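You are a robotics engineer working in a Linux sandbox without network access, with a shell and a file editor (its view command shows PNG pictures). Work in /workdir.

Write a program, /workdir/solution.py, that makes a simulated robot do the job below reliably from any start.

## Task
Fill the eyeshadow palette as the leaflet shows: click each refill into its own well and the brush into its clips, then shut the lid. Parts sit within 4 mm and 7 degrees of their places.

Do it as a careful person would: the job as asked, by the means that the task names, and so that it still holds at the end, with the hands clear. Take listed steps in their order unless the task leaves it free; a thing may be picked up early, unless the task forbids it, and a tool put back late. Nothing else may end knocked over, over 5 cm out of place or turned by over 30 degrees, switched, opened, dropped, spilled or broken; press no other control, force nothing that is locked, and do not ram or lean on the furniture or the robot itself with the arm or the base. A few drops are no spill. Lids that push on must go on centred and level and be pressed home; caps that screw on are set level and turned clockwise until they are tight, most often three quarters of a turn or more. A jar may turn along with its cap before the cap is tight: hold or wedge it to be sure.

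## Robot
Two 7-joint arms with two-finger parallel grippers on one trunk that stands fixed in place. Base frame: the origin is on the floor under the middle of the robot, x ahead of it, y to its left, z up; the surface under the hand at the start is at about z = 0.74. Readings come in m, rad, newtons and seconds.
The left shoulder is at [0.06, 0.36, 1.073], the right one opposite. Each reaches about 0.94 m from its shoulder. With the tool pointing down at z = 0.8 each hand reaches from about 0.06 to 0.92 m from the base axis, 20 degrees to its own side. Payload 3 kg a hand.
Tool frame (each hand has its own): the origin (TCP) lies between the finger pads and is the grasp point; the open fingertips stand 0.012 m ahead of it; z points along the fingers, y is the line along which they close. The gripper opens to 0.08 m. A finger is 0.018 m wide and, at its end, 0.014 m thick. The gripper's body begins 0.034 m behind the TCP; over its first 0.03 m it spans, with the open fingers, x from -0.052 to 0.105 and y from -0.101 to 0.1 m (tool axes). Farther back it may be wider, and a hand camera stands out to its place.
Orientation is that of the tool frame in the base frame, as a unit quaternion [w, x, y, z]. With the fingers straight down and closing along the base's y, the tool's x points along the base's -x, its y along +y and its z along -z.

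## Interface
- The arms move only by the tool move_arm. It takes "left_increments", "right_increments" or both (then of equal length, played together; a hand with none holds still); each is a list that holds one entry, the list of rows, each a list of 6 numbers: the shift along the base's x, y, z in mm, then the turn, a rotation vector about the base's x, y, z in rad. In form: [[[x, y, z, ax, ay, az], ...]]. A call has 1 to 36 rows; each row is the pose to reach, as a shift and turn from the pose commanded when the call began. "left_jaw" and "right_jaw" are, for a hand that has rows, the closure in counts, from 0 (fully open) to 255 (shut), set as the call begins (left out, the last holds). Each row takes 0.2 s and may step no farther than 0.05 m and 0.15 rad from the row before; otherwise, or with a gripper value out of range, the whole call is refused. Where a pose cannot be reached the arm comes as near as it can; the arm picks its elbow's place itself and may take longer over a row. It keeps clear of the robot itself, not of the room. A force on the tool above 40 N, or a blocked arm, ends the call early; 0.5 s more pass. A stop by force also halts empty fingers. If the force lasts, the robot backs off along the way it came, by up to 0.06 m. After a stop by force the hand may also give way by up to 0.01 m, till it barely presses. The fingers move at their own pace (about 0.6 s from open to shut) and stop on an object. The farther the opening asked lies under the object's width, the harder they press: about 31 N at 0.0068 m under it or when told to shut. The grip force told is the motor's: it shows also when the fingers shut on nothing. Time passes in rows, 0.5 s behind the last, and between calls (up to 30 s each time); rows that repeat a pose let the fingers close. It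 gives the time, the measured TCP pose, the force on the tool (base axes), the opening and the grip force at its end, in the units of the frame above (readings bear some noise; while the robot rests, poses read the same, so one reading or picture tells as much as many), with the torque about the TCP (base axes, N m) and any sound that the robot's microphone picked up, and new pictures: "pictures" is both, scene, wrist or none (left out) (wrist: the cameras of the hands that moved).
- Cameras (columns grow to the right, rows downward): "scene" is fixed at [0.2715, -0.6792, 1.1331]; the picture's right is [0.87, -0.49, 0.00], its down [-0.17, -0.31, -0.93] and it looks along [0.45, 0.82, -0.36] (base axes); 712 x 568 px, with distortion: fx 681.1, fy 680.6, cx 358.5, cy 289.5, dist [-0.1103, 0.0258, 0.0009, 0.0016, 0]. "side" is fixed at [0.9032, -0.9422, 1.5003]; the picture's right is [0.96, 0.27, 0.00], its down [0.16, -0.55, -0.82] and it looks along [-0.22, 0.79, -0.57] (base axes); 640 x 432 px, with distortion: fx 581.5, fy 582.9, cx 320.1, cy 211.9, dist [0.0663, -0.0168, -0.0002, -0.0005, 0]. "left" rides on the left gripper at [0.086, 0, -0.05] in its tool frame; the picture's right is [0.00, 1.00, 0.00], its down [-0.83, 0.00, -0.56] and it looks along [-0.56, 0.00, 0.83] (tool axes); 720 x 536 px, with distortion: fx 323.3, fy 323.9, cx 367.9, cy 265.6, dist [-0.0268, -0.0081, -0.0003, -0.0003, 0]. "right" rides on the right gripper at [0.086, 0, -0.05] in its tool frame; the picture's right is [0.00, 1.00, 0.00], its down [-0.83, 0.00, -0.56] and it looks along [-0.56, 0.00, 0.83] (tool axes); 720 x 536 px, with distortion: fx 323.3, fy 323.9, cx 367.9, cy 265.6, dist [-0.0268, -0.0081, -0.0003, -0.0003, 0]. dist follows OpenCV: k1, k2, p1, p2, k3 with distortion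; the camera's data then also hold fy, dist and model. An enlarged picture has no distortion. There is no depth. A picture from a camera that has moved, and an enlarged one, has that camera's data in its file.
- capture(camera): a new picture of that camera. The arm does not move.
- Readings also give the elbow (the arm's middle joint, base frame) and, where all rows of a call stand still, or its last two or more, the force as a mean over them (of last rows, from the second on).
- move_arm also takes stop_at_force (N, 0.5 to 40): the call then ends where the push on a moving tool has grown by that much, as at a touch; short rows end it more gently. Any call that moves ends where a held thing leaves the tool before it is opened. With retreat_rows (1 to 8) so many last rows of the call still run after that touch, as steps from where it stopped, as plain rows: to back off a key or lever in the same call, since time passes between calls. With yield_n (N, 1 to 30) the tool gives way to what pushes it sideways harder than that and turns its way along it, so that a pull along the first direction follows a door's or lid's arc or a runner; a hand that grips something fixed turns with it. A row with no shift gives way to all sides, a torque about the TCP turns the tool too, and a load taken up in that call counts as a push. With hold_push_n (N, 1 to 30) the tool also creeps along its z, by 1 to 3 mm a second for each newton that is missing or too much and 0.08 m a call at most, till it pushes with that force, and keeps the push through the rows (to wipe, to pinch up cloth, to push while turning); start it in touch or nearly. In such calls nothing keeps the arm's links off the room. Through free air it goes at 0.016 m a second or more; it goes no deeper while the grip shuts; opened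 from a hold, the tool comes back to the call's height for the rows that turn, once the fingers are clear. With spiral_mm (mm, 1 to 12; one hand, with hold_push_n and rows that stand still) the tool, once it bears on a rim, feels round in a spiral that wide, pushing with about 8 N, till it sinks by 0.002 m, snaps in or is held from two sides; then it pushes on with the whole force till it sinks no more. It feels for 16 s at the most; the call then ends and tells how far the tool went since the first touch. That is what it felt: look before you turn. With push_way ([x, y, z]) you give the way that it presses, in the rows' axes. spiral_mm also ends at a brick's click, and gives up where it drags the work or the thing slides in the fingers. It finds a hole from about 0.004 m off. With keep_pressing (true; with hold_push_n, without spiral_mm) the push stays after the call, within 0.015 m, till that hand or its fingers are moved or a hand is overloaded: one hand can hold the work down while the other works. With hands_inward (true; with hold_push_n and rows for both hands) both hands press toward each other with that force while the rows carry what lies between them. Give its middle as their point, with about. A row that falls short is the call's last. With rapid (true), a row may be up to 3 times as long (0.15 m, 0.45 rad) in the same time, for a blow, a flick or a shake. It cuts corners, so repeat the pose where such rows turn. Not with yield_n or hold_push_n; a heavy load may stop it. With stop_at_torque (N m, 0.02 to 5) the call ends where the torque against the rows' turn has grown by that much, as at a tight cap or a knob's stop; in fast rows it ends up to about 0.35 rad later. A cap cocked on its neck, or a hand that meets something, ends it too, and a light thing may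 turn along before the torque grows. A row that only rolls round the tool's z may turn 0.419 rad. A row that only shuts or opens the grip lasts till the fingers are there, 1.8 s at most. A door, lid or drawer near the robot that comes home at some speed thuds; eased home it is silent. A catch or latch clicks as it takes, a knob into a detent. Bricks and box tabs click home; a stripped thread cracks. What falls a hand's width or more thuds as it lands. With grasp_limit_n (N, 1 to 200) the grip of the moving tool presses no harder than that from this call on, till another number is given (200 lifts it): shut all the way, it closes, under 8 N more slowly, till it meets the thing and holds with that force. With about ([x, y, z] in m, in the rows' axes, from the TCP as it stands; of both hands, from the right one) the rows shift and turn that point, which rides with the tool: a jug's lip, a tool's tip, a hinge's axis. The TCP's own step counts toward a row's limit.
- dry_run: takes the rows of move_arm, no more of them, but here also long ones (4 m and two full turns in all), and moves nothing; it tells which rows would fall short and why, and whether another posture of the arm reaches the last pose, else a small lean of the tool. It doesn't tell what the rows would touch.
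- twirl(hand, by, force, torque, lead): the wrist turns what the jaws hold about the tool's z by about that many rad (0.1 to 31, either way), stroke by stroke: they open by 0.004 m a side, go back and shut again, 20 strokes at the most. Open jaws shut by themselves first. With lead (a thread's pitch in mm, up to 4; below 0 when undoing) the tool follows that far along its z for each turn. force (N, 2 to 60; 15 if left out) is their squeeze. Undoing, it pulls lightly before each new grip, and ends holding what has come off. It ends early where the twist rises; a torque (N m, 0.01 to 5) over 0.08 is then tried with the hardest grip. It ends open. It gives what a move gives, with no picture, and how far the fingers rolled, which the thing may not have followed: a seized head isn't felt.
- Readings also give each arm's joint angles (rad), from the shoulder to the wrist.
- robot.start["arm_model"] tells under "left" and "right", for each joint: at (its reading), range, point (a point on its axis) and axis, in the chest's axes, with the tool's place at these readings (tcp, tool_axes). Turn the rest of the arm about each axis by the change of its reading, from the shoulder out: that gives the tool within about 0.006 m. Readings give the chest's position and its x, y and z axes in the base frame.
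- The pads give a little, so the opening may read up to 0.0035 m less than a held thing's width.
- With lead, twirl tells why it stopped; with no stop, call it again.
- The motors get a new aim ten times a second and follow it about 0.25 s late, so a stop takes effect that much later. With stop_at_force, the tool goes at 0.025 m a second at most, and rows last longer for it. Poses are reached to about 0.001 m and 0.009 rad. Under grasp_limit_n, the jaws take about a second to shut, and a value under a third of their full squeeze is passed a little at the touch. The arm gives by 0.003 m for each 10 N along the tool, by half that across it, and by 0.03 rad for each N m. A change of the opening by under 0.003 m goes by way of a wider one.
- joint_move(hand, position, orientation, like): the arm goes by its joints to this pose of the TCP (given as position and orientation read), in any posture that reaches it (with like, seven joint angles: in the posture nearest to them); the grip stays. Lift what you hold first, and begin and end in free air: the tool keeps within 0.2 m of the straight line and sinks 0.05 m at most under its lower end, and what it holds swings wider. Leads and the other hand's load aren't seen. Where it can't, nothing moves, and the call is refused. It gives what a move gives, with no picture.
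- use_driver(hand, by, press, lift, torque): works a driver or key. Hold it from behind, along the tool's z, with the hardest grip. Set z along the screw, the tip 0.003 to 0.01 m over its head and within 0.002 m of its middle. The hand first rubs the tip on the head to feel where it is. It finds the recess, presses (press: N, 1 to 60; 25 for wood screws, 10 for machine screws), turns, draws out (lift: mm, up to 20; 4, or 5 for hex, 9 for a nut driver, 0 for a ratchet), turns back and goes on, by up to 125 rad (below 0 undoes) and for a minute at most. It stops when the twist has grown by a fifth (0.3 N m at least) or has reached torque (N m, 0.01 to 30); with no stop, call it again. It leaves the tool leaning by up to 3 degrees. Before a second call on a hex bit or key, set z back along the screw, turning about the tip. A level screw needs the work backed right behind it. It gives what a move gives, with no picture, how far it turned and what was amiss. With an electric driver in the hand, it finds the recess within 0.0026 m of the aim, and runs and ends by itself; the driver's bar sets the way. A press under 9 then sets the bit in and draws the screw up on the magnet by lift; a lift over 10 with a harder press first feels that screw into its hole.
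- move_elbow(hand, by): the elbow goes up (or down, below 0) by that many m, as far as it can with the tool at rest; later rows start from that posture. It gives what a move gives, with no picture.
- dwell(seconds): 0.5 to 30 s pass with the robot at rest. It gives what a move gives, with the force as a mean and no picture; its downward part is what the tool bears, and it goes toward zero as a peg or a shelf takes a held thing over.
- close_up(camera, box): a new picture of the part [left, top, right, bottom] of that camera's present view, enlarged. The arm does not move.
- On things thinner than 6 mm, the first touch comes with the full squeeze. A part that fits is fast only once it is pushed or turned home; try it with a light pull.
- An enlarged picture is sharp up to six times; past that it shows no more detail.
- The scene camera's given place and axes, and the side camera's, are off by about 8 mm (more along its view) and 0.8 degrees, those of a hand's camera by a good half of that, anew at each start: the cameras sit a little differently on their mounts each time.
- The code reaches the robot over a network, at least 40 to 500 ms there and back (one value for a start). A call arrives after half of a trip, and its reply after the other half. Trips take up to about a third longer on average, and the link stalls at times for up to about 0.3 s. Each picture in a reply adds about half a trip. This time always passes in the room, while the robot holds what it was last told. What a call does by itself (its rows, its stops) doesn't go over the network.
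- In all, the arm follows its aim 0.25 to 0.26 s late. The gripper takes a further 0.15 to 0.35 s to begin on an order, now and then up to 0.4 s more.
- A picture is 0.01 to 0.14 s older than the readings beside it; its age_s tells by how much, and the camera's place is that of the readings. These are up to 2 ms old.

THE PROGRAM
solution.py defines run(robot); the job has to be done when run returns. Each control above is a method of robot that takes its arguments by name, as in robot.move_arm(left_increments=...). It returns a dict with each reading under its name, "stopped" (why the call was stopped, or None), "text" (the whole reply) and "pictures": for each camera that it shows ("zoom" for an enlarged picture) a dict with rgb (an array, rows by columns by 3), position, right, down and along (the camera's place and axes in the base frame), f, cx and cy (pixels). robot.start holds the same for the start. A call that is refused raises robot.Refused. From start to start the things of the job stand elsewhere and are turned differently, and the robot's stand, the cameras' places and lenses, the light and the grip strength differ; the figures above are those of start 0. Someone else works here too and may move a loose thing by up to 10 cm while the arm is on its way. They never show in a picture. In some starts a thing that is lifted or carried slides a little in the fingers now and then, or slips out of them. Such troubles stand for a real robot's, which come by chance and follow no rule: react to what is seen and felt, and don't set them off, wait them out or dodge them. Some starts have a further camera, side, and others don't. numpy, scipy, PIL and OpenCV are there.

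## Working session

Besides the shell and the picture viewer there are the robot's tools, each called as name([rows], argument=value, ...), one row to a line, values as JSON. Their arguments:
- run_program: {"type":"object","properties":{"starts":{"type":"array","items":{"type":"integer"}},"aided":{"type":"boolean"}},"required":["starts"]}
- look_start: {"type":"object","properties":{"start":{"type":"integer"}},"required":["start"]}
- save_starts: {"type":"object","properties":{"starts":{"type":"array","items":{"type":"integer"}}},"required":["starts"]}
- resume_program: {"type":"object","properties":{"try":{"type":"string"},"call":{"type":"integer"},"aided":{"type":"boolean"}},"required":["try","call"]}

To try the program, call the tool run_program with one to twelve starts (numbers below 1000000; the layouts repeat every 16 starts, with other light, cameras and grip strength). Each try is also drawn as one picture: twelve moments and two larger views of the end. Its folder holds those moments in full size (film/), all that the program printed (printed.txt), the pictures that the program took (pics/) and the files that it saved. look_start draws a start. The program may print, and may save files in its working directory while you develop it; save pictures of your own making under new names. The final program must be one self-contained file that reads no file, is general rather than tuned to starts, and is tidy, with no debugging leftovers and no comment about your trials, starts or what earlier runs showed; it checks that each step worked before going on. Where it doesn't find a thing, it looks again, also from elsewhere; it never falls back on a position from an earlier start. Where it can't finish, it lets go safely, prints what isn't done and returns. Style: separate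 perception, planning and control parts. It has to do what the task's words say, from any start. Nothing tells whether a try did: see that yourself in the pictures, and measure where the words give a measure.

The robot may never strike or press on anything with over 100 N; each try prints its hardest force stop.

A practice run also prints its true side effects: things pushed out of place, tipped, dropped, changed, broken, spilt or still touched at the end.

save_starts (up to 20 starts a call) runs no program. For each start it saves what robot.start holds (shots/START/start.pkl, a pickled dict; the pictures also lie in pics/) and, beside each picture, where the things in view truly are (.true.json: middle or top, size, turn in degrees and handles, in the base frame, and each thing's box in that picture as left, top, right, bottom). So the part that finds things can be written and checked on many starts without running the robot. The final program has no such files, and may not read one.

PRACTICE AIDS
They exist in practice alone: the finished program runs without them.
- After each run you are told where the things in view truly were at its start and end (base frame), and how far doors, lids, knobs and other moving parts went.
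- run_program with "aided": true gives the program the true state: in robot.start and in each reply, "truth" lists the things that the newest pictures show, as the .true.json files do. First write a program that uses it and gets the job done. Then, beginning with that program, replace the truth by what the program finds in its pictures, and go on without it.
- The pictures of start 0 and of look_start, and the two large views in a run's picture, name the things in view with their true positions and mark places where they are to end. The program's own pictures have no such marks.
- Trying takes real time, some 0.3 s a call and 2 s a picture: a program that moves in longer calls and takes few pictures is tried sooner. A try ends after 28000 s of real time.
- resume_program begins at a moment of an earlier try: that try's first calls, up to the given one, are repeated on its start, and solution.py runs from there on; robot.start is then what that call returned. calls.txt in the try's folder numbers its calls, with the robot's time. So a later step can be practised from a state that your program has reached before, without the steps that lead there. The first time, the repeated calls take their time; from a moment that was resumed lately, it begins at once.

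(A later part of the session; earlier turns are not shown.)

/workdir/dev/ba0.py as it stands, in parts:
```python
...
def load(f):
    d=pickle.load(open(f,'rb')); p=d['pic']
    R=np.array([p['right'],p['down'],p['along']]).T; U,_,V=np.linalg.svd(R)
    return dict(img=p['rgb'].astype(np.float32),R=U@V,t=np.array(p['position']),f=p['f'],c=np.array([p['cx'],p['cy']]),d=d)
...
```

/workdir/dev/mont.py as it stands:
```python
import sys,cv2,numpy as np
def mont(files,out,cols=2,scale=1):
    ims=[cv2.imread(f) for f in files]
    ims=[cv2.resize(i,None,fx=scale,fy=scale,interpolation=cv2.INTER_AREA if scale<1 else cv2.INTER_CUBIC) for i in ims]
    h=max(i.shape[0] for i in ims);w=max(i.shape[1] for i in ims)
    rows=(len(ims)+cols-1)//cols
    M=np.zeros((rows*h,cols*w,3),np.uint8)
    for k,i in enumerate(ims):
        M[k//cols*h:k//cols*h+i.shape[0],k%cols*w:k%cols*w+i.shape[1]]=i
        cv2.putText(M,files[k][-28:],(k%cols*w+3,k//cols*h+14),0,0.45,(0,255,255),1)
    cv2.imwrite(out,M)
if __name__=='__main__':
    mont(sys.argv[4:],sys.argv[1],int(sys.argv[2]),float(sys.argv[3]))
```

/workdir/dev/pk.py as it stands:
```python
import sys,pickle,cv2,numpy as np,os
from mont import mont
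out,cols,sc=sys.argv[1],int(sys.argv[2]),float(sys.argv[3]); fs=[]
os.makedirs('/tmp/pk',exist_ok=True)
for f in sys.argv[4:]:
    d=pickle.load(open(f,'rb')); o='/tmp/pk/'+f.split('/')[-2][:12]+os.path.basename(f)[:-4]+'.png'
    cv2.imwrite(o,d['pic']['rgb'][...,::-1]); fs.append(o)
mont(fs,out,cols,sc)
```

View /tmp/m.png

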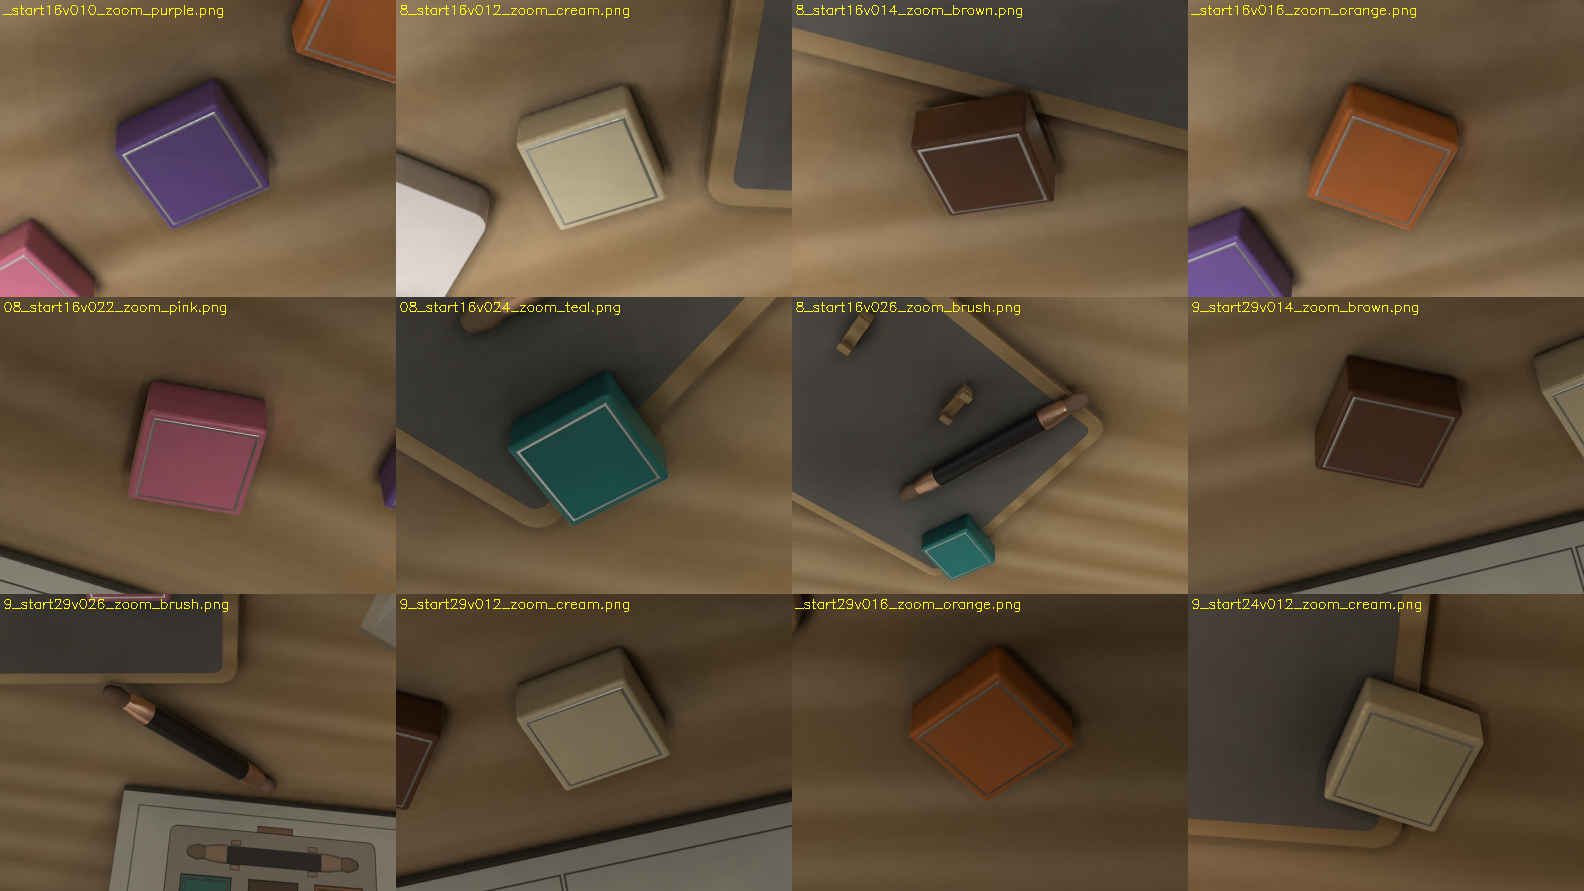

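```bash
cd /workdir && python3 dev/pk.py /tmp/m.png 3 0.7 runs/006_start1/v00{5,6,7,8}*.pkl runs/006_start1/v01{1,4}*.pkl
```

```text
(no output)
```

View /tmp/m.png

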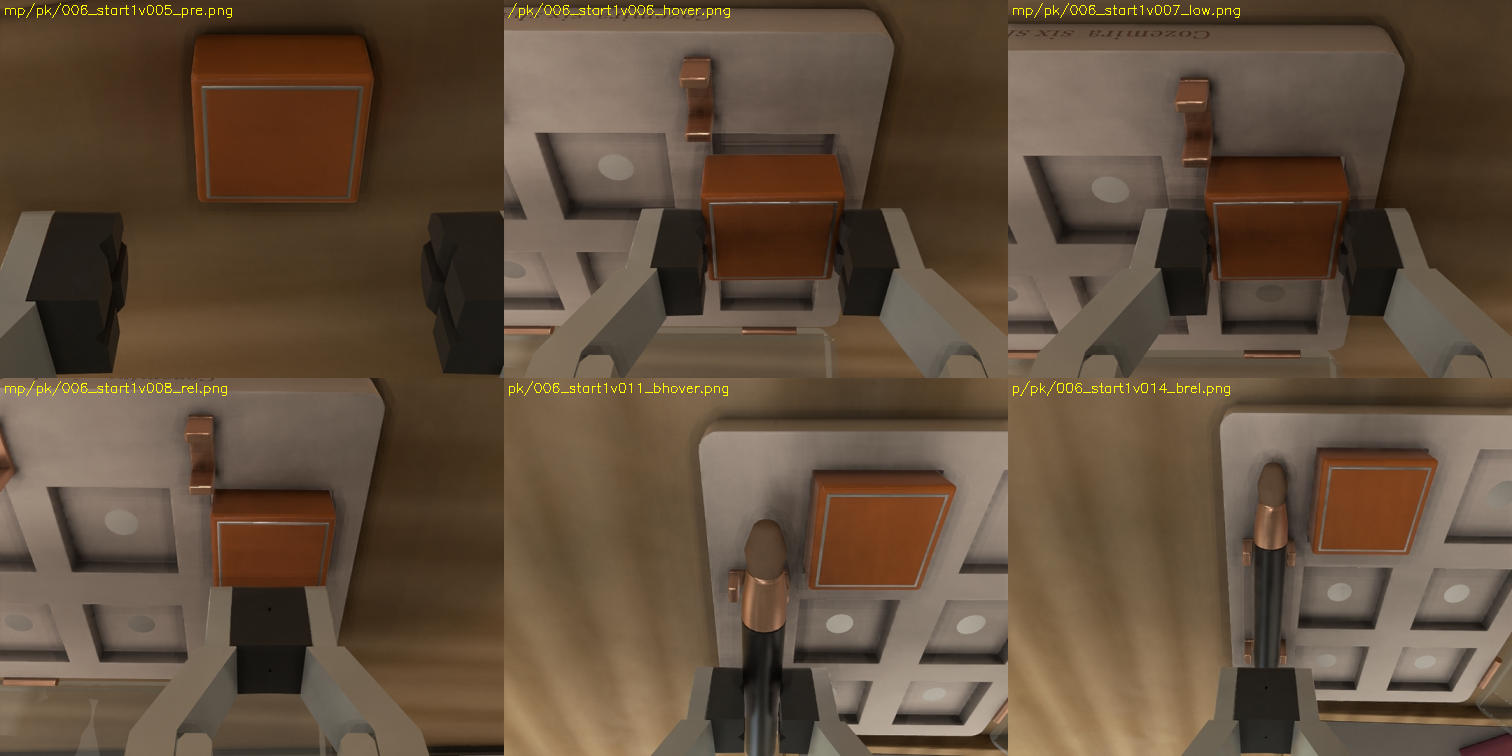

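```bash
cd /workdir
mkdir -p src && cat > mk.sh <<'E'
cat src/[0-9]_*.py > build.py
[ "$1" = s ] && cp build.py solution.py
[ "$1" = d ] && cat build.py dev/dbg.py > solution.py
true
E
python3 - <<'E'
import pickle,glob,numpy as np
np.set_printoptions(precision=3,suppress=True,linewidth=170)
for d in sorted(glob.glob('runs/00[89]_start*'),key=lambda s:int(s.split('start')[1])):
    t=pickle.load(open(d+'/truth.pkl','rb'))
    c=t['palette case'];l=t['palette leaflet'];rb=t['refill board'];bb=t['brush board']
    print(d[-2:],'case',c['centre'][:2],(c['yaw']+90+180)%360-180,c['foot_top_z'],'leaf-case',np.array(l['centre'][:2])-c['centre'][:2],l['yaw'],'rb',np.array(rb['centre'][:2])-c['centre'][:2],rb['yaw'],'bb',np.array(bb['centre'][:2])-c['centre'][:2],bb['yaw'],t['palette lid']['now'],[ (n[:2],t[n]['tilt']) for n in t if 'tilt' in t[n] and t[n]['tilt']>2 and 'brush' not in n],t['eyeshadow brush']['foot_top_z'])
E
```

```text
16 case [0.621, -0.036] -144.0 [0.74, 0.763] leaf-case [0.347 0.006] -90.0 rb [0.016 0.27 ] -119.0 bb [ 0.049 -0.265] -119.0 125.0 [('br', 15)] [0.748, 0.761]
17 case [0.649, -0.025] 0.0 [0.74, 0.763] leaf-case [ 0.244 -0.005] -87.0 rb [0.024 0.28 ] -90.0 bb [ 0.042 -0.194] -92.0 125.0 [('pu', 23)] [0.74, 0.751]
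18 case [0.565, 0.132] 48.0 [0.74, 0.763] leaf-case [ 0.345 -0.028] -88.0 rb [0.114 0.259] -79.0 bb [ 0.142 -0.243] -95.0 125.0 [('pu', 17), ('br', 21)] [0.74, 0.751]
19 case [0.603, 0.156] -1.0 [0.74, 0.763] leaf-case [ 0.311 -0.012] -90.0 rb [0.07  0.249] -90.0 bb [ 0.058 -0.2  ] -99.0 125.0 [] [0.739, 0.752]
20 case [0.679, 0.031] -108.0 [0.74, 0.763] leaf-case [ 0.232 -0.021] -90.0 rb [0.01 0.22] -94.0 bb [-0.005 -0.243] -94.0 125.0 [('cr', 20)] [0.74, 0.751]
21 case [0.661, -0.056] 8.0 [0.74, 0.763] leaf-case [0.239 0.12 ] -91.0 rb [0.034 0.267] -87.0 bb [ 0.002 -0.204] -87.0 125.0 [] [0.748, 0.761]
22 case [0.626, 0.08] -167.0 [0.74, 0.763] leaf-case [ 0.292 -0.017] -90.0 rb [0.046 0.226] -84.0 bb [-0.041 -0.278] -72.0 125.0 [] [0.74, 0.751]
23 case [0.631, 0.095] 105.0 [0.74, 0.763] leaf-case [ 0.281 -0.041] -91.0 rb [0.044 0.247] -90.0 bb [-0.052 -0.234] -74.0 125.0 [] [0.748, 0.761]
24 case [0.68, 0.078] -171.0 [0.74, 0.763] leaf-case [ 0.228 -0.039] -93.0 rb [0.015 0.249] -90.0 bb [-0.007 -0.229] -104.0 125.0 [('pi', 20), ('te', 25)] [0.748, 0.761]
25 case [0.708, 0.015] -1.0 [0.74, 0.763] leaf-case [0.232 0.109] -95.0 rb [-0.004  0.243] -112.0 bb [ 0.029 -0.277] -92.0 125.0 [('or', 20)] [0.747, 0.762]
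26 case [0.63, -0.009] 2.0 [0.74, 0.763] leaf-case [ 0.272 -0.056] -89.0 rb [0.055 0.218] -104.0 bb [ 0.043 -0.256] -90.0 125.0 [('pu', 20), ('or', 26), ('br', 15)] [0.74, 0.751]
27 case [0.547, 0.043] -102.0 [0.74, 0.763] leaf-case [ 0.35  -0.014] -86.0 rb [0.141 0.276] -86.0 bb [ 0.14  -0.251] -89.0 125.0 [('te', 21)] [0.739, 0.752]
28 case [0.628, 0.199] -69.0 [0.74, 0.763] leaf-case [0.266 0.012] -94.0 rb [0.053 0.224] -97.0 bb [ 0.034 -0.28 ] -71.0 125.0 [('pu', 17)] [0.738, 0.758]
29 case [0.682, -0.038] -96.0 [0.74, 0.763] leaf-case [0.336 0.008] -90.0 rb [0.039 0.216] -90.0 bb [ 0.095 -0.267] -80.0 125.0 [] [0.736, 0.76]
30 case [0.569, 0.096] -116.0 [0.74, 0.763] leaf-case [ 0.349 -0.026] -90.0 rb [0.104 0.209] -90.0 bb [ 0.042 -0.271] -83.0 125.0 [] [0.74, 0.751]
31 case [0.706, 0.085] 108.0 [0.74, 0.763] leaf-case [0.213 0.029] -89.0 rb [-0.034  0.219] -90.0 bb [ 0.007 -0.264] -86.0 125.0 [] [0.748, 0.761]
```

```bash
cd /workdir && cat > src/0_geometry.py <<'E'
"""Fill an eyeshadow palette as its leaflet shows: six refills, the brush, then the lid.

The parts of this file: geometry and the shapes of things, perception (pictures to poses),
planning (poses to paths), control (paths to calls of the robot) and the job itself.
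"""
import itertools
from collections import namedtuple

import cv2
import numpy as np
from scipy.optimize import least_squares
from scipy.spatial.transform import Rotation

# ======================================================================================
# Geometry.  A pose is a 4 x 4 matrix in the base frame; lengths are in m, angles in rad.
# ======================================================================================

MM = 0.001
DEG = np.pi / 180
UP = np.array([0.0, 0.0, 1.0])


def frame(position=(0, 0, 0), axes=np.eye(3)):
    pose = np.eye(4)
    pose[:3, :3], pose[:3, 3] = axes, position
    return pose


def shift(x=0.0, y=0.0, z=0.0):
    return frame((x, y, z))


def turn(x=0.0, y=0.0, z=0.0):
    return frame(axes=Rotation.from_rotvec((x, y, z)).as_matrix())


def twist(six):
    """The pose made of a shift and a rotation vector."""
    return frame(six[:3], Rotation.from_rotvec(six[3:]).as_matrix())


def level(x, y, z, yaw):
    return shift(x, y, z) @ turn(z=yaw)


def inverse(pose):
    return frame(-pose[:3, :3].T @ pose[:3, 3], pose[:3, :3].T)


def apply(pose, points):
    return np.asarray(points, float) @ pose[:3, :3].T + pose[:3, 3]


def origin(pose):
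    return pose[:3, 3].copy()


def yaw_of(pose):
    return np.arctan2(pose[1, 0], pose[0, 0])


def rotation_vector(axes):
    return Rotation.from_matrix(axes).as_rotvec()


def length(vectors):
    return np.linalg.norm(vectors, axis=-1)


def unit(vectors):
    return vectors / np.maximum(length(vectors), 1e-12)[..., None]


def wrapped(angle, period=2 * np.pi):
    return (angle + period / 2) % period - period / 2


def angle_between(a, b):
    return np.arccos(np.clip(unit(a) @ unit(b), -1, 1))


Box = namedtuple("Box", "pose half")
CORNERS = np.array(list(itertools.product((-1, 1), repeat=3)), float)


def box(x, y, z, pose=np.eye(4)):
    """The box that spans these ranges (in mm) along the axes of the pose."""
    spans = np.array([x, y, z]) * MM
    return Box(pose @ frame(spans.mean(1)), np.abs(spans[:, 1] - spans[:, 0]) / 2)


def placed(pose, boxes):
    return [Box(pose @ b.pose, b.half) for b in boxes]


def grown(boxes, by):
    return [Box(b.pose, b.half + by) for b in boxes]


def blocked(eye, points, boxes):
    """Which of the points the boxes hide from the eye."""
    hidden = np.zeros(points.shape[:-1], bool)
    for b in boxes:
        start = apply(inverse(b.pose), eye)
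        rays = (points - eye) @ b.pose[:3, :3] + 1e-12
        low, high = (-b.half - start) / rays, (b.half - start) / rays
        enters, leaves = np.minimum(low, high).max(-1), np.maximum(low, high).min(-1)
        hidden |= (enters < leaves) & (enters < 1) & (leaves > 0)
    return hidden


def separation(poses_a, half_a, poses_b, half_b):
    """The gap between pairs of boxes, by separating axes; below zero where they overlap."""
    a, b = poses_a[:, :3, :3].transpose(0, 2, 1), poses_b[:, :3, :3].transpose(0, 2, 1)
    crossed = np.cross(a[:, :, None], b[:, None]).reshape(-1, 9, 3)
    axes = np.concatenate([a, b, unit(crossed + 1e-7)], 1)
    apart = np.abs(axes @ (poses_b[:, :3, 3] - poses_a[:, :3, 3])[..., None])
    extent = (np.abs(axes @ poses_a[:, :3, :3]) @ half_a[..., None]
              + np.abs(axes @ poses_b[:, :3, :3]) @ half_b[..., None])
    return (apart - extent).max((1, 2))


# ======================================================================================
# Shapes.  The case's frame lies in the middle of its top, with x toward the hinge.
# ======================================================================================

TABLE_HEIGHT = 0.74
CASE_HALF = np.array([60.0, 70.0]) * MM
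CASE_HEIGHT = 14 * MM
WELL_HALF = 16.48 * MM
WELL_DEPTH = 5 * MM
WELLS = {"purple": (33, -44), "pink": (33, 0), "cream": (33, 44),      # in the leaflet's order
         "teal": (-15, -44), "brown": (-15, 0), "orange": (-15, 44)}
BRUSH = "brush"
PARTS = (*WELLS, BRUSH)
CLIP_LINE, CLIP_SPREAD, CLIP_TOP, CLIP_SEAT = -45 * MM, 26 * MM, 9 * MM, 7 * MM
HINGE = 61 * MM
LID_OPEN, LID_LENGTH, LID_THICKNESS = 125 * DEG, 121.5 * MM, 17.4 * MM
REFILL_HALF = np.array([16.0, 16.0, 7.0]) * MM
RING_HALF = 14.0 * MM
BRUSH_RADIUS, HANDLE_HALF, FERRULE_END, BRUSH_HALF = 5.5 * MM, 32 * MM, 47 * MM, 58 * MM
BOARD_HALF, BOARD_HEIGHT = np.array([100.0, 75.0]) * MM, 9 * MM
LEAFLET_HALF_WIDTH, LEAFLET_SLOPE, LEAFLET_LEAN = 210 * MM, 297 * MM, 27 * DEG
FINGERTIP = 12 * MM


def seat_of(name):
    """Where a part ends, in the case's frame."""
    if name == BRUSH:
        return level(CLIP_LINE, 0, CLIP_SEAT, np.pi / 2)
    return shift(*np.array(WELLS[name]) * MM, REFILL_HALF[2] - WELL_DEPTH)


def part_box(name):
    half = np.array([BRUSH_HALF, BRUSH_RADIUS, BRUSH_RADIUS]) if name == BRUSH else REFILL_HALF
    return Box(np.eye(4), half)


def case_boxes(case):
    clips = [box((-54, -36), (side * 23, side * 29), (0, 9), case) for side in (-1, 1)]
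    return [box((-60, 60), (-70, 70), (-14, 0), case)] + clips


def lid_frame(case, angle):
    """On the hinge; the lid reaches along -x, and z points out of its outer face."""
    return case @ shift(HINGE) @ turn(y=angle)


def lid_box(case, angle):
    return box((-LID_LENGTH / MM, 2), (-70, 70), (0, LID_THICKNESS / MM), lid_frame(case, angle))


def leaflet_face(leaflet):
    """From the middle of the leaflet's foot: z runs up its face, x into it."""
    return leaflet @ turn(y=LEAFLET_LEAN)


def leaflet_boxes(leaflet):
    return [box((0, 5), (-210, 210), (0, 297), leaflet_face(leaflet)),
            box((0, 195), (-210, 210), (0, 4), leaflet),
            box((100, 195), (-210, 210), (0, 190), leaflet)]


def finger_boxes(opening):
    """The two fingertips and then the two shanks, in the tool's frame."""
    inner = opening / MM / 2
    tips = [box((-9, 9), (s * inner, s * (inner + 14.5)), (-7, 12)) for s in (-1, 1)]
    shanks = [box((-10.5, 10.5), (s * (inner + 5), s * (inner + 26)), (-34, -7)) for s in (-1, 1)]
    return tips + shanks


HAND_BOXES = [box((-20, 20), (-102, 102), (-60, -34)),                      # body
              box((-29, 29), (-104, 104), (-108, -60)),
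              box((-53, -25), (-22, 22), (-84, -46)),                       # block
              box((-17, 17), (-15, 15), (-34, 4), shift(86 * MM, 0, -50 * MM) @ turn(y=-34 * DEG)),
              box((25, 85), (-7, 7), (-100, -66)),                          # camera and its strut
              box((-45, 45), (-90, 100), (-155, -108)),                     # last link
              box((-45, 45), (-45, 45), (-260, -155))]
E
cat > dev/data.py <<'E'
import pickle,glob,numpy as np,sys,os
sys.path.insert(0,'/workdir')
np.set_printoptions(precision=3,suppress=True,linewidth=170)
DIRS={int(d.split('start')[1]):d for d in glob.glob('/workdir/runs/00[89]_start*')}
def load(f): return pickle.load(open(f,'rb'))
def files(s,pat): return sorted(glob.glob(f'{DIRS[s]}/v*{pat}*.pkl'))
def truth(s): return load(DIRS[s]+'/truth.pkl')
E
cat > /tmp/c.py <<'E'
import sys; sys.path.insert(0,'/workdir/dev')
from data import *
import cv2
def proj(p,P):
    q=np.array([p['right'],p['down'],p['along']])@(np.array(P)-p['position']); return q[:2]/q[2]*p['f']+[p['cx'],p['cy']],q[2]
def lc(c): c=np.log(c+3.); return np.array([c[0]-c[1],c[2]-c[1],c[1]])
rows={}
for s in sorted(DIRS):
    white={}
    for f in files(s,'cal'):
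        d=load(f); im=d['pic']['rgb'].astype(float); b=im[...,2]; m=b>np.percentile(b,85); white.setdefault(d['hand'],[]).append(lc(np.median(im[m],0)))
    white={h:np.median(v,0) for h,v in white.items()}
    out=f"{s} wL{white['left']} wR{white['right']}"
    for f in files(s,'zoom'):
        d=load(f); n=f.split('_')[-1][:-4]
        if n=='brush': continue
        t=d['truth'][n]; uv,z=proj(d['pic'],np.array(t['centre'])+[0,0,.007]); u,v=uv.astype(int); im=d['pic']['rgb'].astype(float)
        c=np.median(im[v-25:v+25,u-25:u+25].reshape(-1,3),0); rows.setdefault(n,[]).append(lc(c)-white[d['hand']])
    for f in files(s,'sv')[:2]:
        d=load(f); im=d['pic']['rgb'].astype(float)
        c=np.median(im[20:150,200:500].reshape(-1,3),0); rows.setdefault('table',[]).append(lc(c)-white[d['hand']])
        t=d['truth'].get('refill board' if d['hand']=='left' else 'brush board')
        uv,z=proj(d['pic'],t['centre']);u,v=uv.astype(int)
        c=np.median(im[v-25:v+25,u-25:u+25].reshape(-1,3),0); rows.setdefault('board',[]).append(lc(c)-white[d['hand']])
    print(out)
for n,v in rows.items(): v=np.array(v); print(n,np.median(v,0),v.std(0),v.min(0),v.max(0))
E
python3 /tmp/c.py
```

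```text
16 wL[ 0.042 -0.033  5.223] wR[ 0.049 -0.062  5.003]
17 wL[ 0.077 -0.061  4.932] wR[ 0.115 -0.081  4.812]
18 wL[ 0.053 -0.042  4.962] wR[ 0.061 -0.035  5.065]
19 wL[ 0.14  -0.111  4.86 ] wR[ 0.108 -0.108  4.952]
20 wL[ 0.04  -0.012  4.449] wR[ 0.085 -0.042  4.811]
21 wL[ 0.081 -0.049  4.82 ] wR[ 0.007 -0.011  4.952]
22 wL[ 0.057 -0.054  5.003] wR[ 0.065 -0.063  5.077]
23 wL[ 0.161 -0.141  4.894] wR[ 0.125 -0.107  4.848]
24 wL[ 0.11  -0.108  4.842] wR[ 0.1   -0.11   4.901]
25 wL[ 0.106 -0.102  4.897] wR[ 0.077 -0.093  4.816]
26 wL[ 0.065 -0.026  5.032] wR[ 0.081 -0.007  4.945]
27 wL[ 0.049 -0.046  4.976] wR[ 0.012 -0.01   5.059]
28 wL[ 0.075 -0.114  4.997] wR[ 0.052 -0.089  4.983]
29 wL[ 0.073 -0.077  4.778] wR[ 0.075 -0.086  4.82 ]
30 wL[ 0.102 -0.063  4.909] wR[ 0.135 -0.083  4.931]
31 wL[ 0.094 -0.062  4.958] wR[ 0.115 -0.07   4.878]
purple [ 0.241  0.582 -1.13 ] [0.013 0.028 0.101] [ 0.215  0.553 -1.308] [ 0.261  0.673 -0.886]
cream [ 0.028 -0.204 -0.336] [0.007 0.018 0.174] [ 0.013 -0.228 -0.526] [ 0.037 -0.168  0.118]
brown [ 0.343 -0.272 -1.319] [0.018 0.035 0.15 ] [ 0.325 -0.341 -1.577] [ 0.384 -0.218 -1.017]
orange [ 0.54  -0.707 -0.889] [0.012 0.045 0.119] [ 0.525 -0.807 -1.204] [ 0.573 -0.635 -0.754]
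pink [ 0.545  0.228 -0.675] [0.013 0.009 0.137] [ 0.528  0.215 -0.919] [ 0.57   0.247 -0.385]
teal [-0.932 -0.001 -0.594] [0.027 0.01  0.118] [-0.996 -0.013 -0.818] [-0.882  0.022 -0.401]
table [ 0.119 -0.224 -0.233] [0.006 0.009 0.077] [ 0.111 -0.25  -0.342] [ 0.135 -0.207 -0.016]
board [-0.009 -0.009 -0.702] [0.015 0.014 0.1  ] [-0.082 -0.064 -0.905] [ 0.009  0.013 -0.476]
```

```bash
cd /workdir && cat > src/1_perception.py <<'E'


# ======================================================================================
# Perception.  A thing is first spotted in views of the table warped as if seen from
# above; then its edges are fitted in enlarged pictures.
# ======================================================================================

# A tint is log(red / green), log(blue / green), log(green), against the white of the case.
TINTS = {"purple": (0.24, 0.59, -1.1), "pink": (0.545, 0.23, -0.65), "cream": (0.025, -0.205, -0.3),
         "teal": (-0.93, 0.0, -0.6), "brown": (0.345, -0.275, -1.3), "orange": (0.54, -0.71, -0.9),
         "mat": (0.0, -0.01, -0.75), "copper": (0.36, -0.3, -0.5)}
MAP_STEP = 2 * MM
MAP_X, MAP_Y = np.arange(0.3, 1.08, MAP_STEP), np.arange(-0.62, 0.72, MAP_STEP)

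Edges = namedtuple("Edges", "points along outward response")


class Camera:
    """What has been learnt of a hand's camera: how it sits on its mount, and its colour cast."""

    def __init__(self):
        self.mount = np.eye(4)
        self.white = np.zeros(3, np.float32)


class View:
    """A picture without distortion, with its camera and the boxes of the hand in front of it."""

    def __init__(self, picture, camera, hand_boxes):
        self.lens = np.array([[picture["f"], 0, picture["cx"]],
                              [0, picture.get("fy", picture["f"]), picture["cy"]], [0, 0, 1]])
        rgb = np.asarray(picture["rgb"])
        if picture.get("dist") is not None:
            rgb = cv2.undistort(rgb, self.lens, np.asarray(picture["dist"], float))
        logs = np.log(cv2.GaussianBlur(rgb.astype(np.float32), (0, 0), 0.7) + 3)
        self.raw = np.dstack([logs[..., 0] - logs[..., 1], logs[..., 2] - logs[..., 1], logs[..., 1]])
        axes = np.array([picture["right"], picture["down"], picture["along"]]).T
        self.told = frame(picture["position"], Rotation.from_matrix(axes).as_matrix())
        self.camera, self.hand_boxes = camera, hand_boxes

    @property
    def pose(self):
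        return self.told @ self.camera.mount

    @property
    def tints(self):
        return self.raw - self.camera.white

    def pixels(self, points_in_camera):
        scaled = points_in_camera @ self.lens.T
        return scaled[..., :2] / np.maximum(scaled[..., 2:], 1e-6)

    def project(self, points):
        return self.pixels(apply(inverse(self.pose), points))

    def pixels_per_metre(self, point):
        return self.lens[0, 0] / max(apply(inverse(self.pose), point)[2], 0.02)

    def ray(self, pixel):
        return self.pose[:3, :3] @ unit(np.linalg.solve(self.lens, [*pixel, 1.0]))

    def shows(self, points, screens=()):
        pixels = self.project(points)
        inside = ((pixels > 3) & (pixels < np.array(self.raw.shape[1::-1]) - 4)).all(-1)
        return inside & ~blocked(origin(self.pose), points, [*self.hand_boxes, *screens])

    def tints_at(self, points, screens=()):
        """The tints at a grid of points; NaN where the view does not show them."""
        values = sample(self.tints, self.project(points))
        values[~self.shows(points, screens)] = np.nan
        return values


def sample(image, pixels):
    grid = pixels.astype(np.float32).reshape(-1, pixels.shape[-2], 2)
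    values = cv2.remap(image, grid, None, cv2.INTER_LINEAR, borderMode=cv2.BORDER_REPLICATE)
    return values.reshape(pixels.shape[:-1] + image.shape[2:])


def tint_distance(tints, name):
    """How many usual spreads the tints lie from a thing's own."""
    own = np.array(TINTS[name], np.float32)
    spread = (np.array([0.03, 0.05, 0.45]) + np.array([0.09, 0.13, 0]) * np.abs(own)).astype(np.float32)
    return length((tints - own) / spread)


def likeness(tints, name):
    return np.exp(-0.5 * tint_distance(tints, name) ** 2)


def whiteness(tints):
    return 2 * tints[..., 1] - tints[..., 0] + tints[..., 2]


def warmth(tints):
    return tints[..., 0] - tints[..., 1]


def grid_on(pose, half, count=9):
    x, y = np.meshgrid(*(np.linspace(-h, h, count) for h in half[:2]))
    return apply(pose, np.dstack([x, y, 0 * x]))


# ---- spotting ------------------------------------------------------------------------

def table_map(views, feature, height, screens=()):
    """A feature of the tints on a level plane, averaged over the views that show each place."""
    x, y = np.meshgrid(MAP_X, MAP_Y)
    points = np.dstack([x, y, np.full_like(x, height)])
    layers = np.array([feature(view.tints_at(points, screens)) for view in views])
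    shown = np.isfinite(layers).sum(0)
    merged = np.nansum(layers, 0) / np.maximum(shown, 1)
    merged[shown == 0] = np.median(merged[shown > 0]) if shown.any() else 0
    return merged.astype(np.float32)


def stencil(pattern, yaw, radius):
    """A pattern, given as a function of a thing's own x and y in mm, as a turned kernel."""
    steps = np.arange(-int(radius / MAP_STEP), int(radius / MAP_STEP) + 1) * MAP_STEP / MM
    x, y = np.meshgrid(steps, steps)
    cos, sin = np.cos(yaw), np.sin(yaw)
    return np.asarray(pattern(cos * x + sin * y, cos * y - sin * x), np.float32)


def mean_under(image, pattern, yaw, radius):
    kernel = stencil(pattern, yaw, radius)
    return cv2.filter2D(image, -1, kernel / kernel.sum(), borderType=cv2.BORDER_REPLICATE)


def within(x, y, half_x, half_y):
    return (np.abs(x) < half_x) & (np.abs(y) < half_y)


def best_spots(score_at, yaws, height, count, apart, least):
    """The poses with the highest scores, given a map of scores for each yaw."""
    best = np.full((len(MAP_Y), len(MAP_X)), -np.inf)
    best_yaw = np.zeros_like(best)
    for yaw in yaws:
        score = score_at(yaw)
        best_yaw[score > best] = yaw
        best = np.maximum(best, score)
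    spots = []
    while len(spots) < count and best.max() > least:
        row, column = np.unravel_index(best.argmax(), best.shape)
        spots.append(level(MAP_X[column], MAP_Y[row], height, best_yaw[row, column]))
        best[np.hypot(MAP_X - MAP_X[column], (MAP_Y - MAP_Y[row])[:, None]) < apart] = -np.inf
    return spots


def plate_contrast(image, yaw, half_x, half_y):
    """How much a rectangle stands out from its surroundings, mostly on its weakest side."""
    radius = np.hypot(half_x + 12, half_y + 12) * MM
    steps = []
    for sign in (-1, 1):
        for side in (lambda x, y, at: within(sign * x - half_x - at, y, 4, half_y),
                     lambda x, y, at: within(x, sign * y - half_y - at, half_x, 4)):
            inner = stencil(lambda x, y: side(x, y, -5), yaw, radius)
            outer = stencil(lambda x, y: side(x, y, 5), yaw, radius)
            steps.append(cv2.filter2D(image, -1, inner / inner.sum() - outer / outer.sum()))
    return 0.7 * np.min(steps, 0) + 0.3 * np.mean(steps, 0)


def spot_case(views, table):
    """Likely poses of the case, each of which may still be half a turn off."""
    image = table_map(views, whiteness, table + CASE_HEIGHT)
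    return best_spots(lambda yaw: plate_contrast(image, yaw, *CASE_HALF / MM),
                      np.arange(0, 180, 5) * DEG, table + CASE_HEIGHT, 3, 0.06, 0.1)


def spot_refill(views, name, table, screens):
    height = table + 0.016
    image = table_map(views, lambda tints: likeness(tints, name), height, screens)
    inner = mean_under(image, lambda x, y: np.hypot(x, y) < 13, 0, 0.04)
    around = mean_under(image, lambda x, y: np.abs(np.hypot(x, y) - 34) < 5, 0, 0.04)
    return best_spots(lambda _: inner - 1.5 * around, [0], height - REFILL_HALF[2], 3, 0.04, 0.08)


def spot_brush(views, table, screens):
    """Likely poses of the brush: a dark bar with copper at both ends."""
    height = table + 0.011
    light = table_map(views, lambda tints: tints[..., 2], height, screens)
    red = table_map(views, lambda tints: np.clip(tints[..., 0], 0, 0.35), height, screens)

    def score_at(yaw):
        def mean(image, x0, y0, half_x):
            return mean_under(image, lambda x, y: within(x - x0, y - y0, half_x, 3), yaw, 0.05)
        flanks = np.minimum(mean(light, 0, -12, 30), mean(light, 0, 12, 30))
        ends = np.minimum(mean(red, -40, 0, 7), mean(red, 40, 0, 7))
        return np.minimum(flanks - mean(light, 0, 0, 30), 4 * (ends - mean(red, 0, 0, 26)))

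    return best_spots(score_at, np.arange(0, 180, 6) * DEG, height, 3, 0.05, 0.1)


# ---- fitting edges -------------------------------------------------------------------

def falling(feature):
    """The response to an edge at which the feature is higher inside than outside."""
    def response(profiles, _):
        values = feature(profiles)
        return np.roll(values, 2, 1) - np.roll(values, -2, 1)
    return response


def thin_line(profiles, steps_per_mm):
    """The response to a line that differs in colour from what lies on both its sides."""
    flank = max(2, round(0.9 * steps_per_mm))
    weighted = profiles * np.array([2, 2, 1], np.float32)
    contrast = np.minimum(length(weighted - np.roll(weighted, flank, 1)),
                          length(weighted - np.roll(weighted, -flank, 1)))
    return cv2.GaussianBlur(contrast, (2 * flank + 1, 1), 0.25 * steps_per_mm)


def rectangle_edges(pose, half, response, count=9, share=0.8):
    outward = np.repeat([[1, 0, 0], [0, 1, 0], [-1, 0, 0], [0, -1, 0]], count, 0)
    along = np.cross(UP, outward)
    offsets = np.tile(np.linspace(-share, share, count), 4)[:, None]
    points = (outward + along * offsets) * np.array([half[0], half[1], 0])
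    return Edges(apply(pose, points), along @ pose[:3, :3].T, outward @ pose[:3, :3].T, response)


def shown_edges(edges, view, pose, screens=()):
    keep = view.shows(apply(pose, edges.points), screens)
    return Edges(edges.points[keep], edges.along[keep], edges.outward[keep], edges.response)


def find_marks(view, tints, in_camera, edges, reach):
    """Looks across each edge for its place in the picture: the model's points, the pixels found,
    the direction across the edge in m per pixel, and whether there was a clear edge."""
    points = apply(in_camera, edges.points)
    pixels = view.pixels(points)
    along = unit(view.pixels(apply(in_camera, edges.points + edges.along * 1e-4)) - pixels)
    across = along[:, ::-1] * [1, -1]
    outward = view.pixels(apply(in_camera, edges.points + edges.outward * 1e-4)) - pixels
    across *= np.where((across * outward).sum(1) < 0, -1, 1)[:, None]
    scale = view.lens[0, 0] / np.maximum(points[:, 2], 0.02)
    step = max(0.1 * MM, 0.6 / scale.mean())
    margin = int(1.5 * MM / step) + 4
    offsets = np.arange(-int(reach / step) - margin, int(reach / step) + margin + 1) * step
    line = pixels[:, None] + (across * scale[:, None])[:, None] * offsets[:, None]
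    profiles = np.mean([sample(tints, line + (along * scale[:, None] * side * 3 * step)[:, None])
                        for side in range(-2, 3)], 0)
    response = edges.response(profiles, MM / step)[:, margin - 1:1 - margin]
    offsets = offsets[margin - 1:1 - margin]
    best = (response * (1 - 0.4 * (offsets / reach) ** 2))[:, 1:-1].argmax(1) + 1
    before, peak, after = (response[np.arange(len(best)), best + k] for k in (-1, 0, 1))
    fine = np.clip(0.5 * (before - after) / np.minimum(before - 2 * peak + after, -1e-9), -1, 1)
    found = pixels + across * (scale * (offsets[best] + fine * step))[:, None]
    return edges.points, found, across / scale[:, None], peak > 0.035


def fit_edges(views, in_camera, edges_in, spread, reaches, tolerance=0.3 * MM):
    """Finds the numbers x, each about 0 within its spread, for which a thing at in_camera(x, view)
    has the edges_in(x, view) where the views show them.  Also gives the share that agrees."""
    x, spread, agreeing = np.zeros(len(spread)), np.array(spread, float), 0.0
    tints = [view.tints for view in views]

    def misses(numbers):
        return np.concatenate([((view.pixels(apply(in_camera(numbers, view), points)) - found) * across).sum(1)
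                               for view, (points, found, across, _) in marks])

    for reach in reaches:
        marks = [(view, find_marks(view, image, in_camera(x, view), edges, reach))
                 for view, image in zip(views, tints) for edges in edges_in(x, view) if len(edges.points)]
        if not marks:
            return x, 0.0
        clear = np.concatenate([mark[3] for _, mark in marks])
        for softness in (reach, reach / 3, reach / 6):
            miss = misses(x)
            slope = np.array([misses(x + nudge) - miss for nudge in np.eye(len(x)) * 1e-6]).T / 1e-6
            weights = clear / (1 + (miss / softness) ** 2) ** 2 / max(tolerance, reach / 4) ** 2
            x = x - np.linalg.solve((slope.T * weights) @ slope + np.diag(spread ** -2),
                                    (slope.T * weights) @ miss + x / spread ** 2)
        agreeing = (clear & (np.abs(misses(x)) < tolerance)).sum() / max(len(clear), 12)
    return x, agreeing


def fit_pose(views, guess, edges_at, spread, reaches, tolerance=0.3 * MM):
    """fit_edges for a pose near a guess; the spread is in mm and degrees, in the thing's own axes."""
    x, agreeing = fit_edges(views, lambda x, view: inverse(view.pose) @ guess @ twist(x),
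                            lambda x, view: edges_at(view, guess @ twist(x)),
                            np.array(spread) * np.repeat([MM, DEG], 3), np.array(reaches) * MM, tolerance)
    return guess @ twist(x), agreeing


# ---- the case ------------------------------------------------------------------------

def case_edges(view, case, filled, screens=()):
    """The rims of the empty wells and the outline of the case's top, as far as they show."""
    screens = [*screens, *grown(case_boxes(case)[1:], MM)]
    screens += [Box(case @ seat_of(name), part_box(name).half + 2 * MM) for name in filled]
    darker_inside = falling(lambda tints: -tints[..., 2])
    rims = [rectangle_edges(shift(*seat_of(name)[:2, 3]), [WELL_HALF] * 2, darker_inside, 7)
            for name in WELLS if name not in filled]
    outline = rectangle_edges(np.eye(4), CASE_HALF, falling(whiteness), 12)
    return [shown_edges(edges, view, case, screens) for edges in (*rims, outline)]


def fit_case(views, guess, filled, screens=(), rough=False):
    """The pose of the case near a guess, and the share of its edges that agree."""
    spread, reaches = ([10, 10, 6, 1e-3, 1e-3, 6], [8, 5, 3, 1.5]) if rough else ([3, 3, 0.3, 1e-3, 1e-3, 2], [3, 1.5, 0.8])
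    return fit_pose(views, guess, lambda view, pose: case_edges(view, pose, filled, screens),
                    spread, reaches, (0.6 if rough else 0.3) * MM)


def orient_case(view, spot, filled):
    """The best fit of the case over its quarter turns about a spot."""
    return max((fit_case([view], spot @ turn(z=k * np.pi / 2), filled, rough=True) for k in range(4)),
               key=lambda fit: fit[1])


def calibrate(views, guess):
    """Fits the case and the mounts of the cameras to views of the empty case from several sides,
    and takes each camera's white from it.  Gives the case's pose and the share that agrees."""
    cameras = list({id(view.camera): view.camera for view in views}.values())

    def case_at(x):
        return guess @ level(*x[:4])

    def mount_at(x, camera):
        return camera.mount @ twist(x[4:].reshape(-1, 6)[cameras.index(camera)])

    def in_camera(x, view):
        return inverse(view.told @ mount_at(x, view.camera)) @ case_at(x)

    spread = [0.01, 0.01, 0.004, 0.05] + ([0.008] * 3 + [0.015] * 3) * len(cameras)
    x, agreeing = fit_edges(views, in_camera,
                            lambda x, view: case_edges(view, view.pose @ in_camera(x, view), ())[:-1],
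                            spread, np.array([12, 8, 5, 3, 1.5, 1, 0.7]) * MM)
    for camera in cameras:
        camera.mount = mount_at(x, camera)
    for camera in cameras:
        bar = grid_on(case_at(x) @ shift(9 * MM), (4 * MM, 60 * MM))
        tints = np.array([view.tints_at(bar) for view in views if view.camera is camera]).reshape(-1, 3)
        if np.isfinite(tints).any():
            camera.white = camera.white + np.nanmedian(tints, 0)
    return case_at(x), agreeing
E
sh mk.sh && cat >> dev/data.py <<'E'
import build as S, cv2
def tool_of(d):
    r=d['reading'];h=d['hand'];q=r[h+'_orientation']
    return S.frame(r[h+'_position'],S.Rotation.from_quat([*q[1:],q[0]]).as_matrix()),r[h+'_grip_width']
def view(f,cams):
    d=load(f) if isinstance(f,str) else f; T,w=tool_of(d)
    v=S.View(d['pic'],cams[d['hand']],S.placed(T,S.grown(S.finger_boxes(w)+S.HAND_BOXES[:1],.004))); v.d=d; return v
def tcase(t): c=t['palette case']; return S.level(*c['centre'][:2],.754,np.radians(c['yaw']+90))
def diff(A,B): return np.r_[(A[:3,3]-B[:3,3])*1000,np.degrees(S.wrapped(S.yaw_of(A)-S.yaw_of(B)))]
def cams_for(s):
    f=f'/tmp/cams{s}.pkl'
    cams={h:S.Camera() for h in('left','right')}
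    if os.path.exists(f):
        m,case=load(f)
        for h in cams: cams[h].mount,cams[h].white=m[h]
        return cams,case
    case,ag=S.calibrate([view(g,cams) for g in files(s,'cal')],tcase(truth(s)))
    pickle.dump(({h:(c.mount,c.white) for h,c in cams.items()},case),open(f,'wb')); return cams,case
E
cat > /tmp/t1.py <<'E'
import sys; sys.path.insert(0,'/workdir/dev')
from data import *
import time
for s in sorted(DIRS):
    cams={h:S.Camera() for h in('left','right')}; T=tcase(truth(s)); t0=time.time()
    sv=[view(f,cams) for f in files(s,'sv')]
    spots=S.spot_case(sv,.74); t1=time.time()
    cal=[view(f,cams) for f in files(s,'cal')]
    fits=[S.fit_case([cal[0]],spots[0]@S.turn(z=k*np.pi/2),(),rough=True) for k in range(4)]
    g,a=max(fits,key=lambda f:f[1]); t2=time.time()
    case,ag=S.calibrate(cal,g)
    print(s,len(spots),diff(spots[0],T).round(0),np.round(sorted(f[1] for f in fits)[-2:],2),diff(case,T).round(1),round(ag,2),[ (np.r_[c.mount[:3,3]*1000,np.degrees(S.length(S.rotation_vector(c.mount[:3,:3])))]).round(1) for c in cams.values()],np.round([t1-t0,t2-t1,time.time()-t2],1))
E
python3 /tmp/t1.py
```

```text
16 3 [  3.  -2.   0. 179.] [0.52 0.99] [ 0.2 -0.2  1.   0.1] 0.77 [array([-0.5, -2.7, -7.5,  0.5]), array([ 2.5, -1. , -4.8,  0.5])] [2.4 0.2 1. ]
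17 3 [-9. -3.  0.  0.] [0.38 0.41] [-17.   -0.1  -1.   -0.1] 0.34 [array([-4.7, -4.7, -1.1,  0.5]), array([-0.6,  2.1,  4.5,  0.8])] [2.3 0.2 1. ]
18 3 [-3.  4.  0.  2.] [0.47 1.  ] [-0.3  0.7 -0.9 -0.3] 0.92 [array([-1.8,  3.1, -5.1,  0.3]), array([ 3.1, -3.8,  5.9,  0.9])] [2.2 0.2 1. ]
19 3 [5. 0. 0. 1.] [0.42 1.  ] [ 0.8 -1.2  0.4  0.6] 0.8 [array([-2.3, -3.1,  8. ,  0.7]), array([-1. , -2. ,  0.7,  0.7])] [2.2 0.2 0.9]
20 3 [ -3.  -3.   0. 178.] [0.46 1.  ] [-0.3  0.7  0.1  0. ] 0.79 [array([1.6, 0.8, 6.7, 0.4]), array([-2.5, -2.9,  2. ,  1. ])] [2.2 0.2 1. ]
21 3 [-1. -6.  0.  2.] [0.48 0.98] [-0.2  0.5 -0.2 -0.1] 0.88 [array([-0.3, -2.2, -5.4,  0.7]), array([ 5.3, -3. , -2.3,  1. ])] [2.3 0.2 1. ]
22 3 [   0.   -2.    0. -178.] [0.47 0.98] [-0.1 -0.2 -0.7 -0.1] 0.81 [array([-2.3, -2.2,  2.5,  0.5]), array([ 2.2,  4.2, -4. ,  0.5])] [2.2 0.2 1. ]
23 3 [-3. -3.  0.  0.] [0.46 1.  ] [-0.2 -0.  -0.5 -0.7] 0.88 [array([ 1.4,  4.6, 10.9,  0.7]), array([3. , 1.5, 1.3, 0.7])] [2.2 0.2 1. ]
24 3 [   6.    4.    0. -179.] [0.47 0.96] [ 0.3 -0.1 -0.3  1. ] 0.92 [array([-3.5, -1.4,  6.3,  0.7]), array([-4. ,  0.2,  8. ,  1.1])] [2.3 0.2 1. ]
25 3 [ 6. -1.  0.  1.] [0.42 1.  ] [ 0.5  0.1 -0.7 -0.2] 0.84 [array([ 2.1, -0.9, -3.1,  0.8]), array([-4.5, -3.5, -3.1,  0.4])] [2.2 0.2 1. ]
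26 3 [-6.  1.  0. -2.] [0.46 1.  ] [ 0.3  1.  -0.3 -0.4] 0.82 [array([1. , 4.8, 4.2, 0.2]), array([-2.2,  2.6, -3.1,  0.2])] [2.2 0.3 1.1]
27 3 [  -1.   -1.    0. -178.] [0.51 1.  ] [-0.2 -0.7 -1.1  0.2] 0.84 [array([-3.2, -0.7, -1.8,  0.8]), array([-3.3, -2.5, -3.5,  0.6])] [2.2 0.2 1.1]
28 3 [ -4.  -3.   0. 179.] [0.53 1.  ] [-0.4 -0.5 -0.8 -0.2] 0.89 [array([1.8, 1.2, 3.5, 0.5]), array([1.8, 2.9, 9.8, 0.5])] [2.2 0.2 1. ]
29 3 [  -4.    0.    0. -179.] [0.5 1. ] [-0.6 -0.8 -0.6  0.4] 0.9 [array([-1.7,  3.6, -3.2,  0.5]), array([-1.8,  0.1,  6. ,  0.4])] [2.1 0.2 1. ]
30 3 [   1.   -2.    0. -179.] [0.46 0.98] [-0.   0.4 -0.3 -0.6] 0.84 [array([ 0.7, -0.2,  0.2,  0.5]), array([-0.4,  2.7,  0.9,  0.2])] [2.1 0.2 0.9]
31 3 [-4. -3.  0. -3.] [0.44 0.99] [-0.4 -0.2  0.5 -0.6] 0.9 [array([ 6. , -2. , -3.7,  0.2]), array([0.8, 7.5, 3.1, 0.2])] [2.  0.2 1. ]
```

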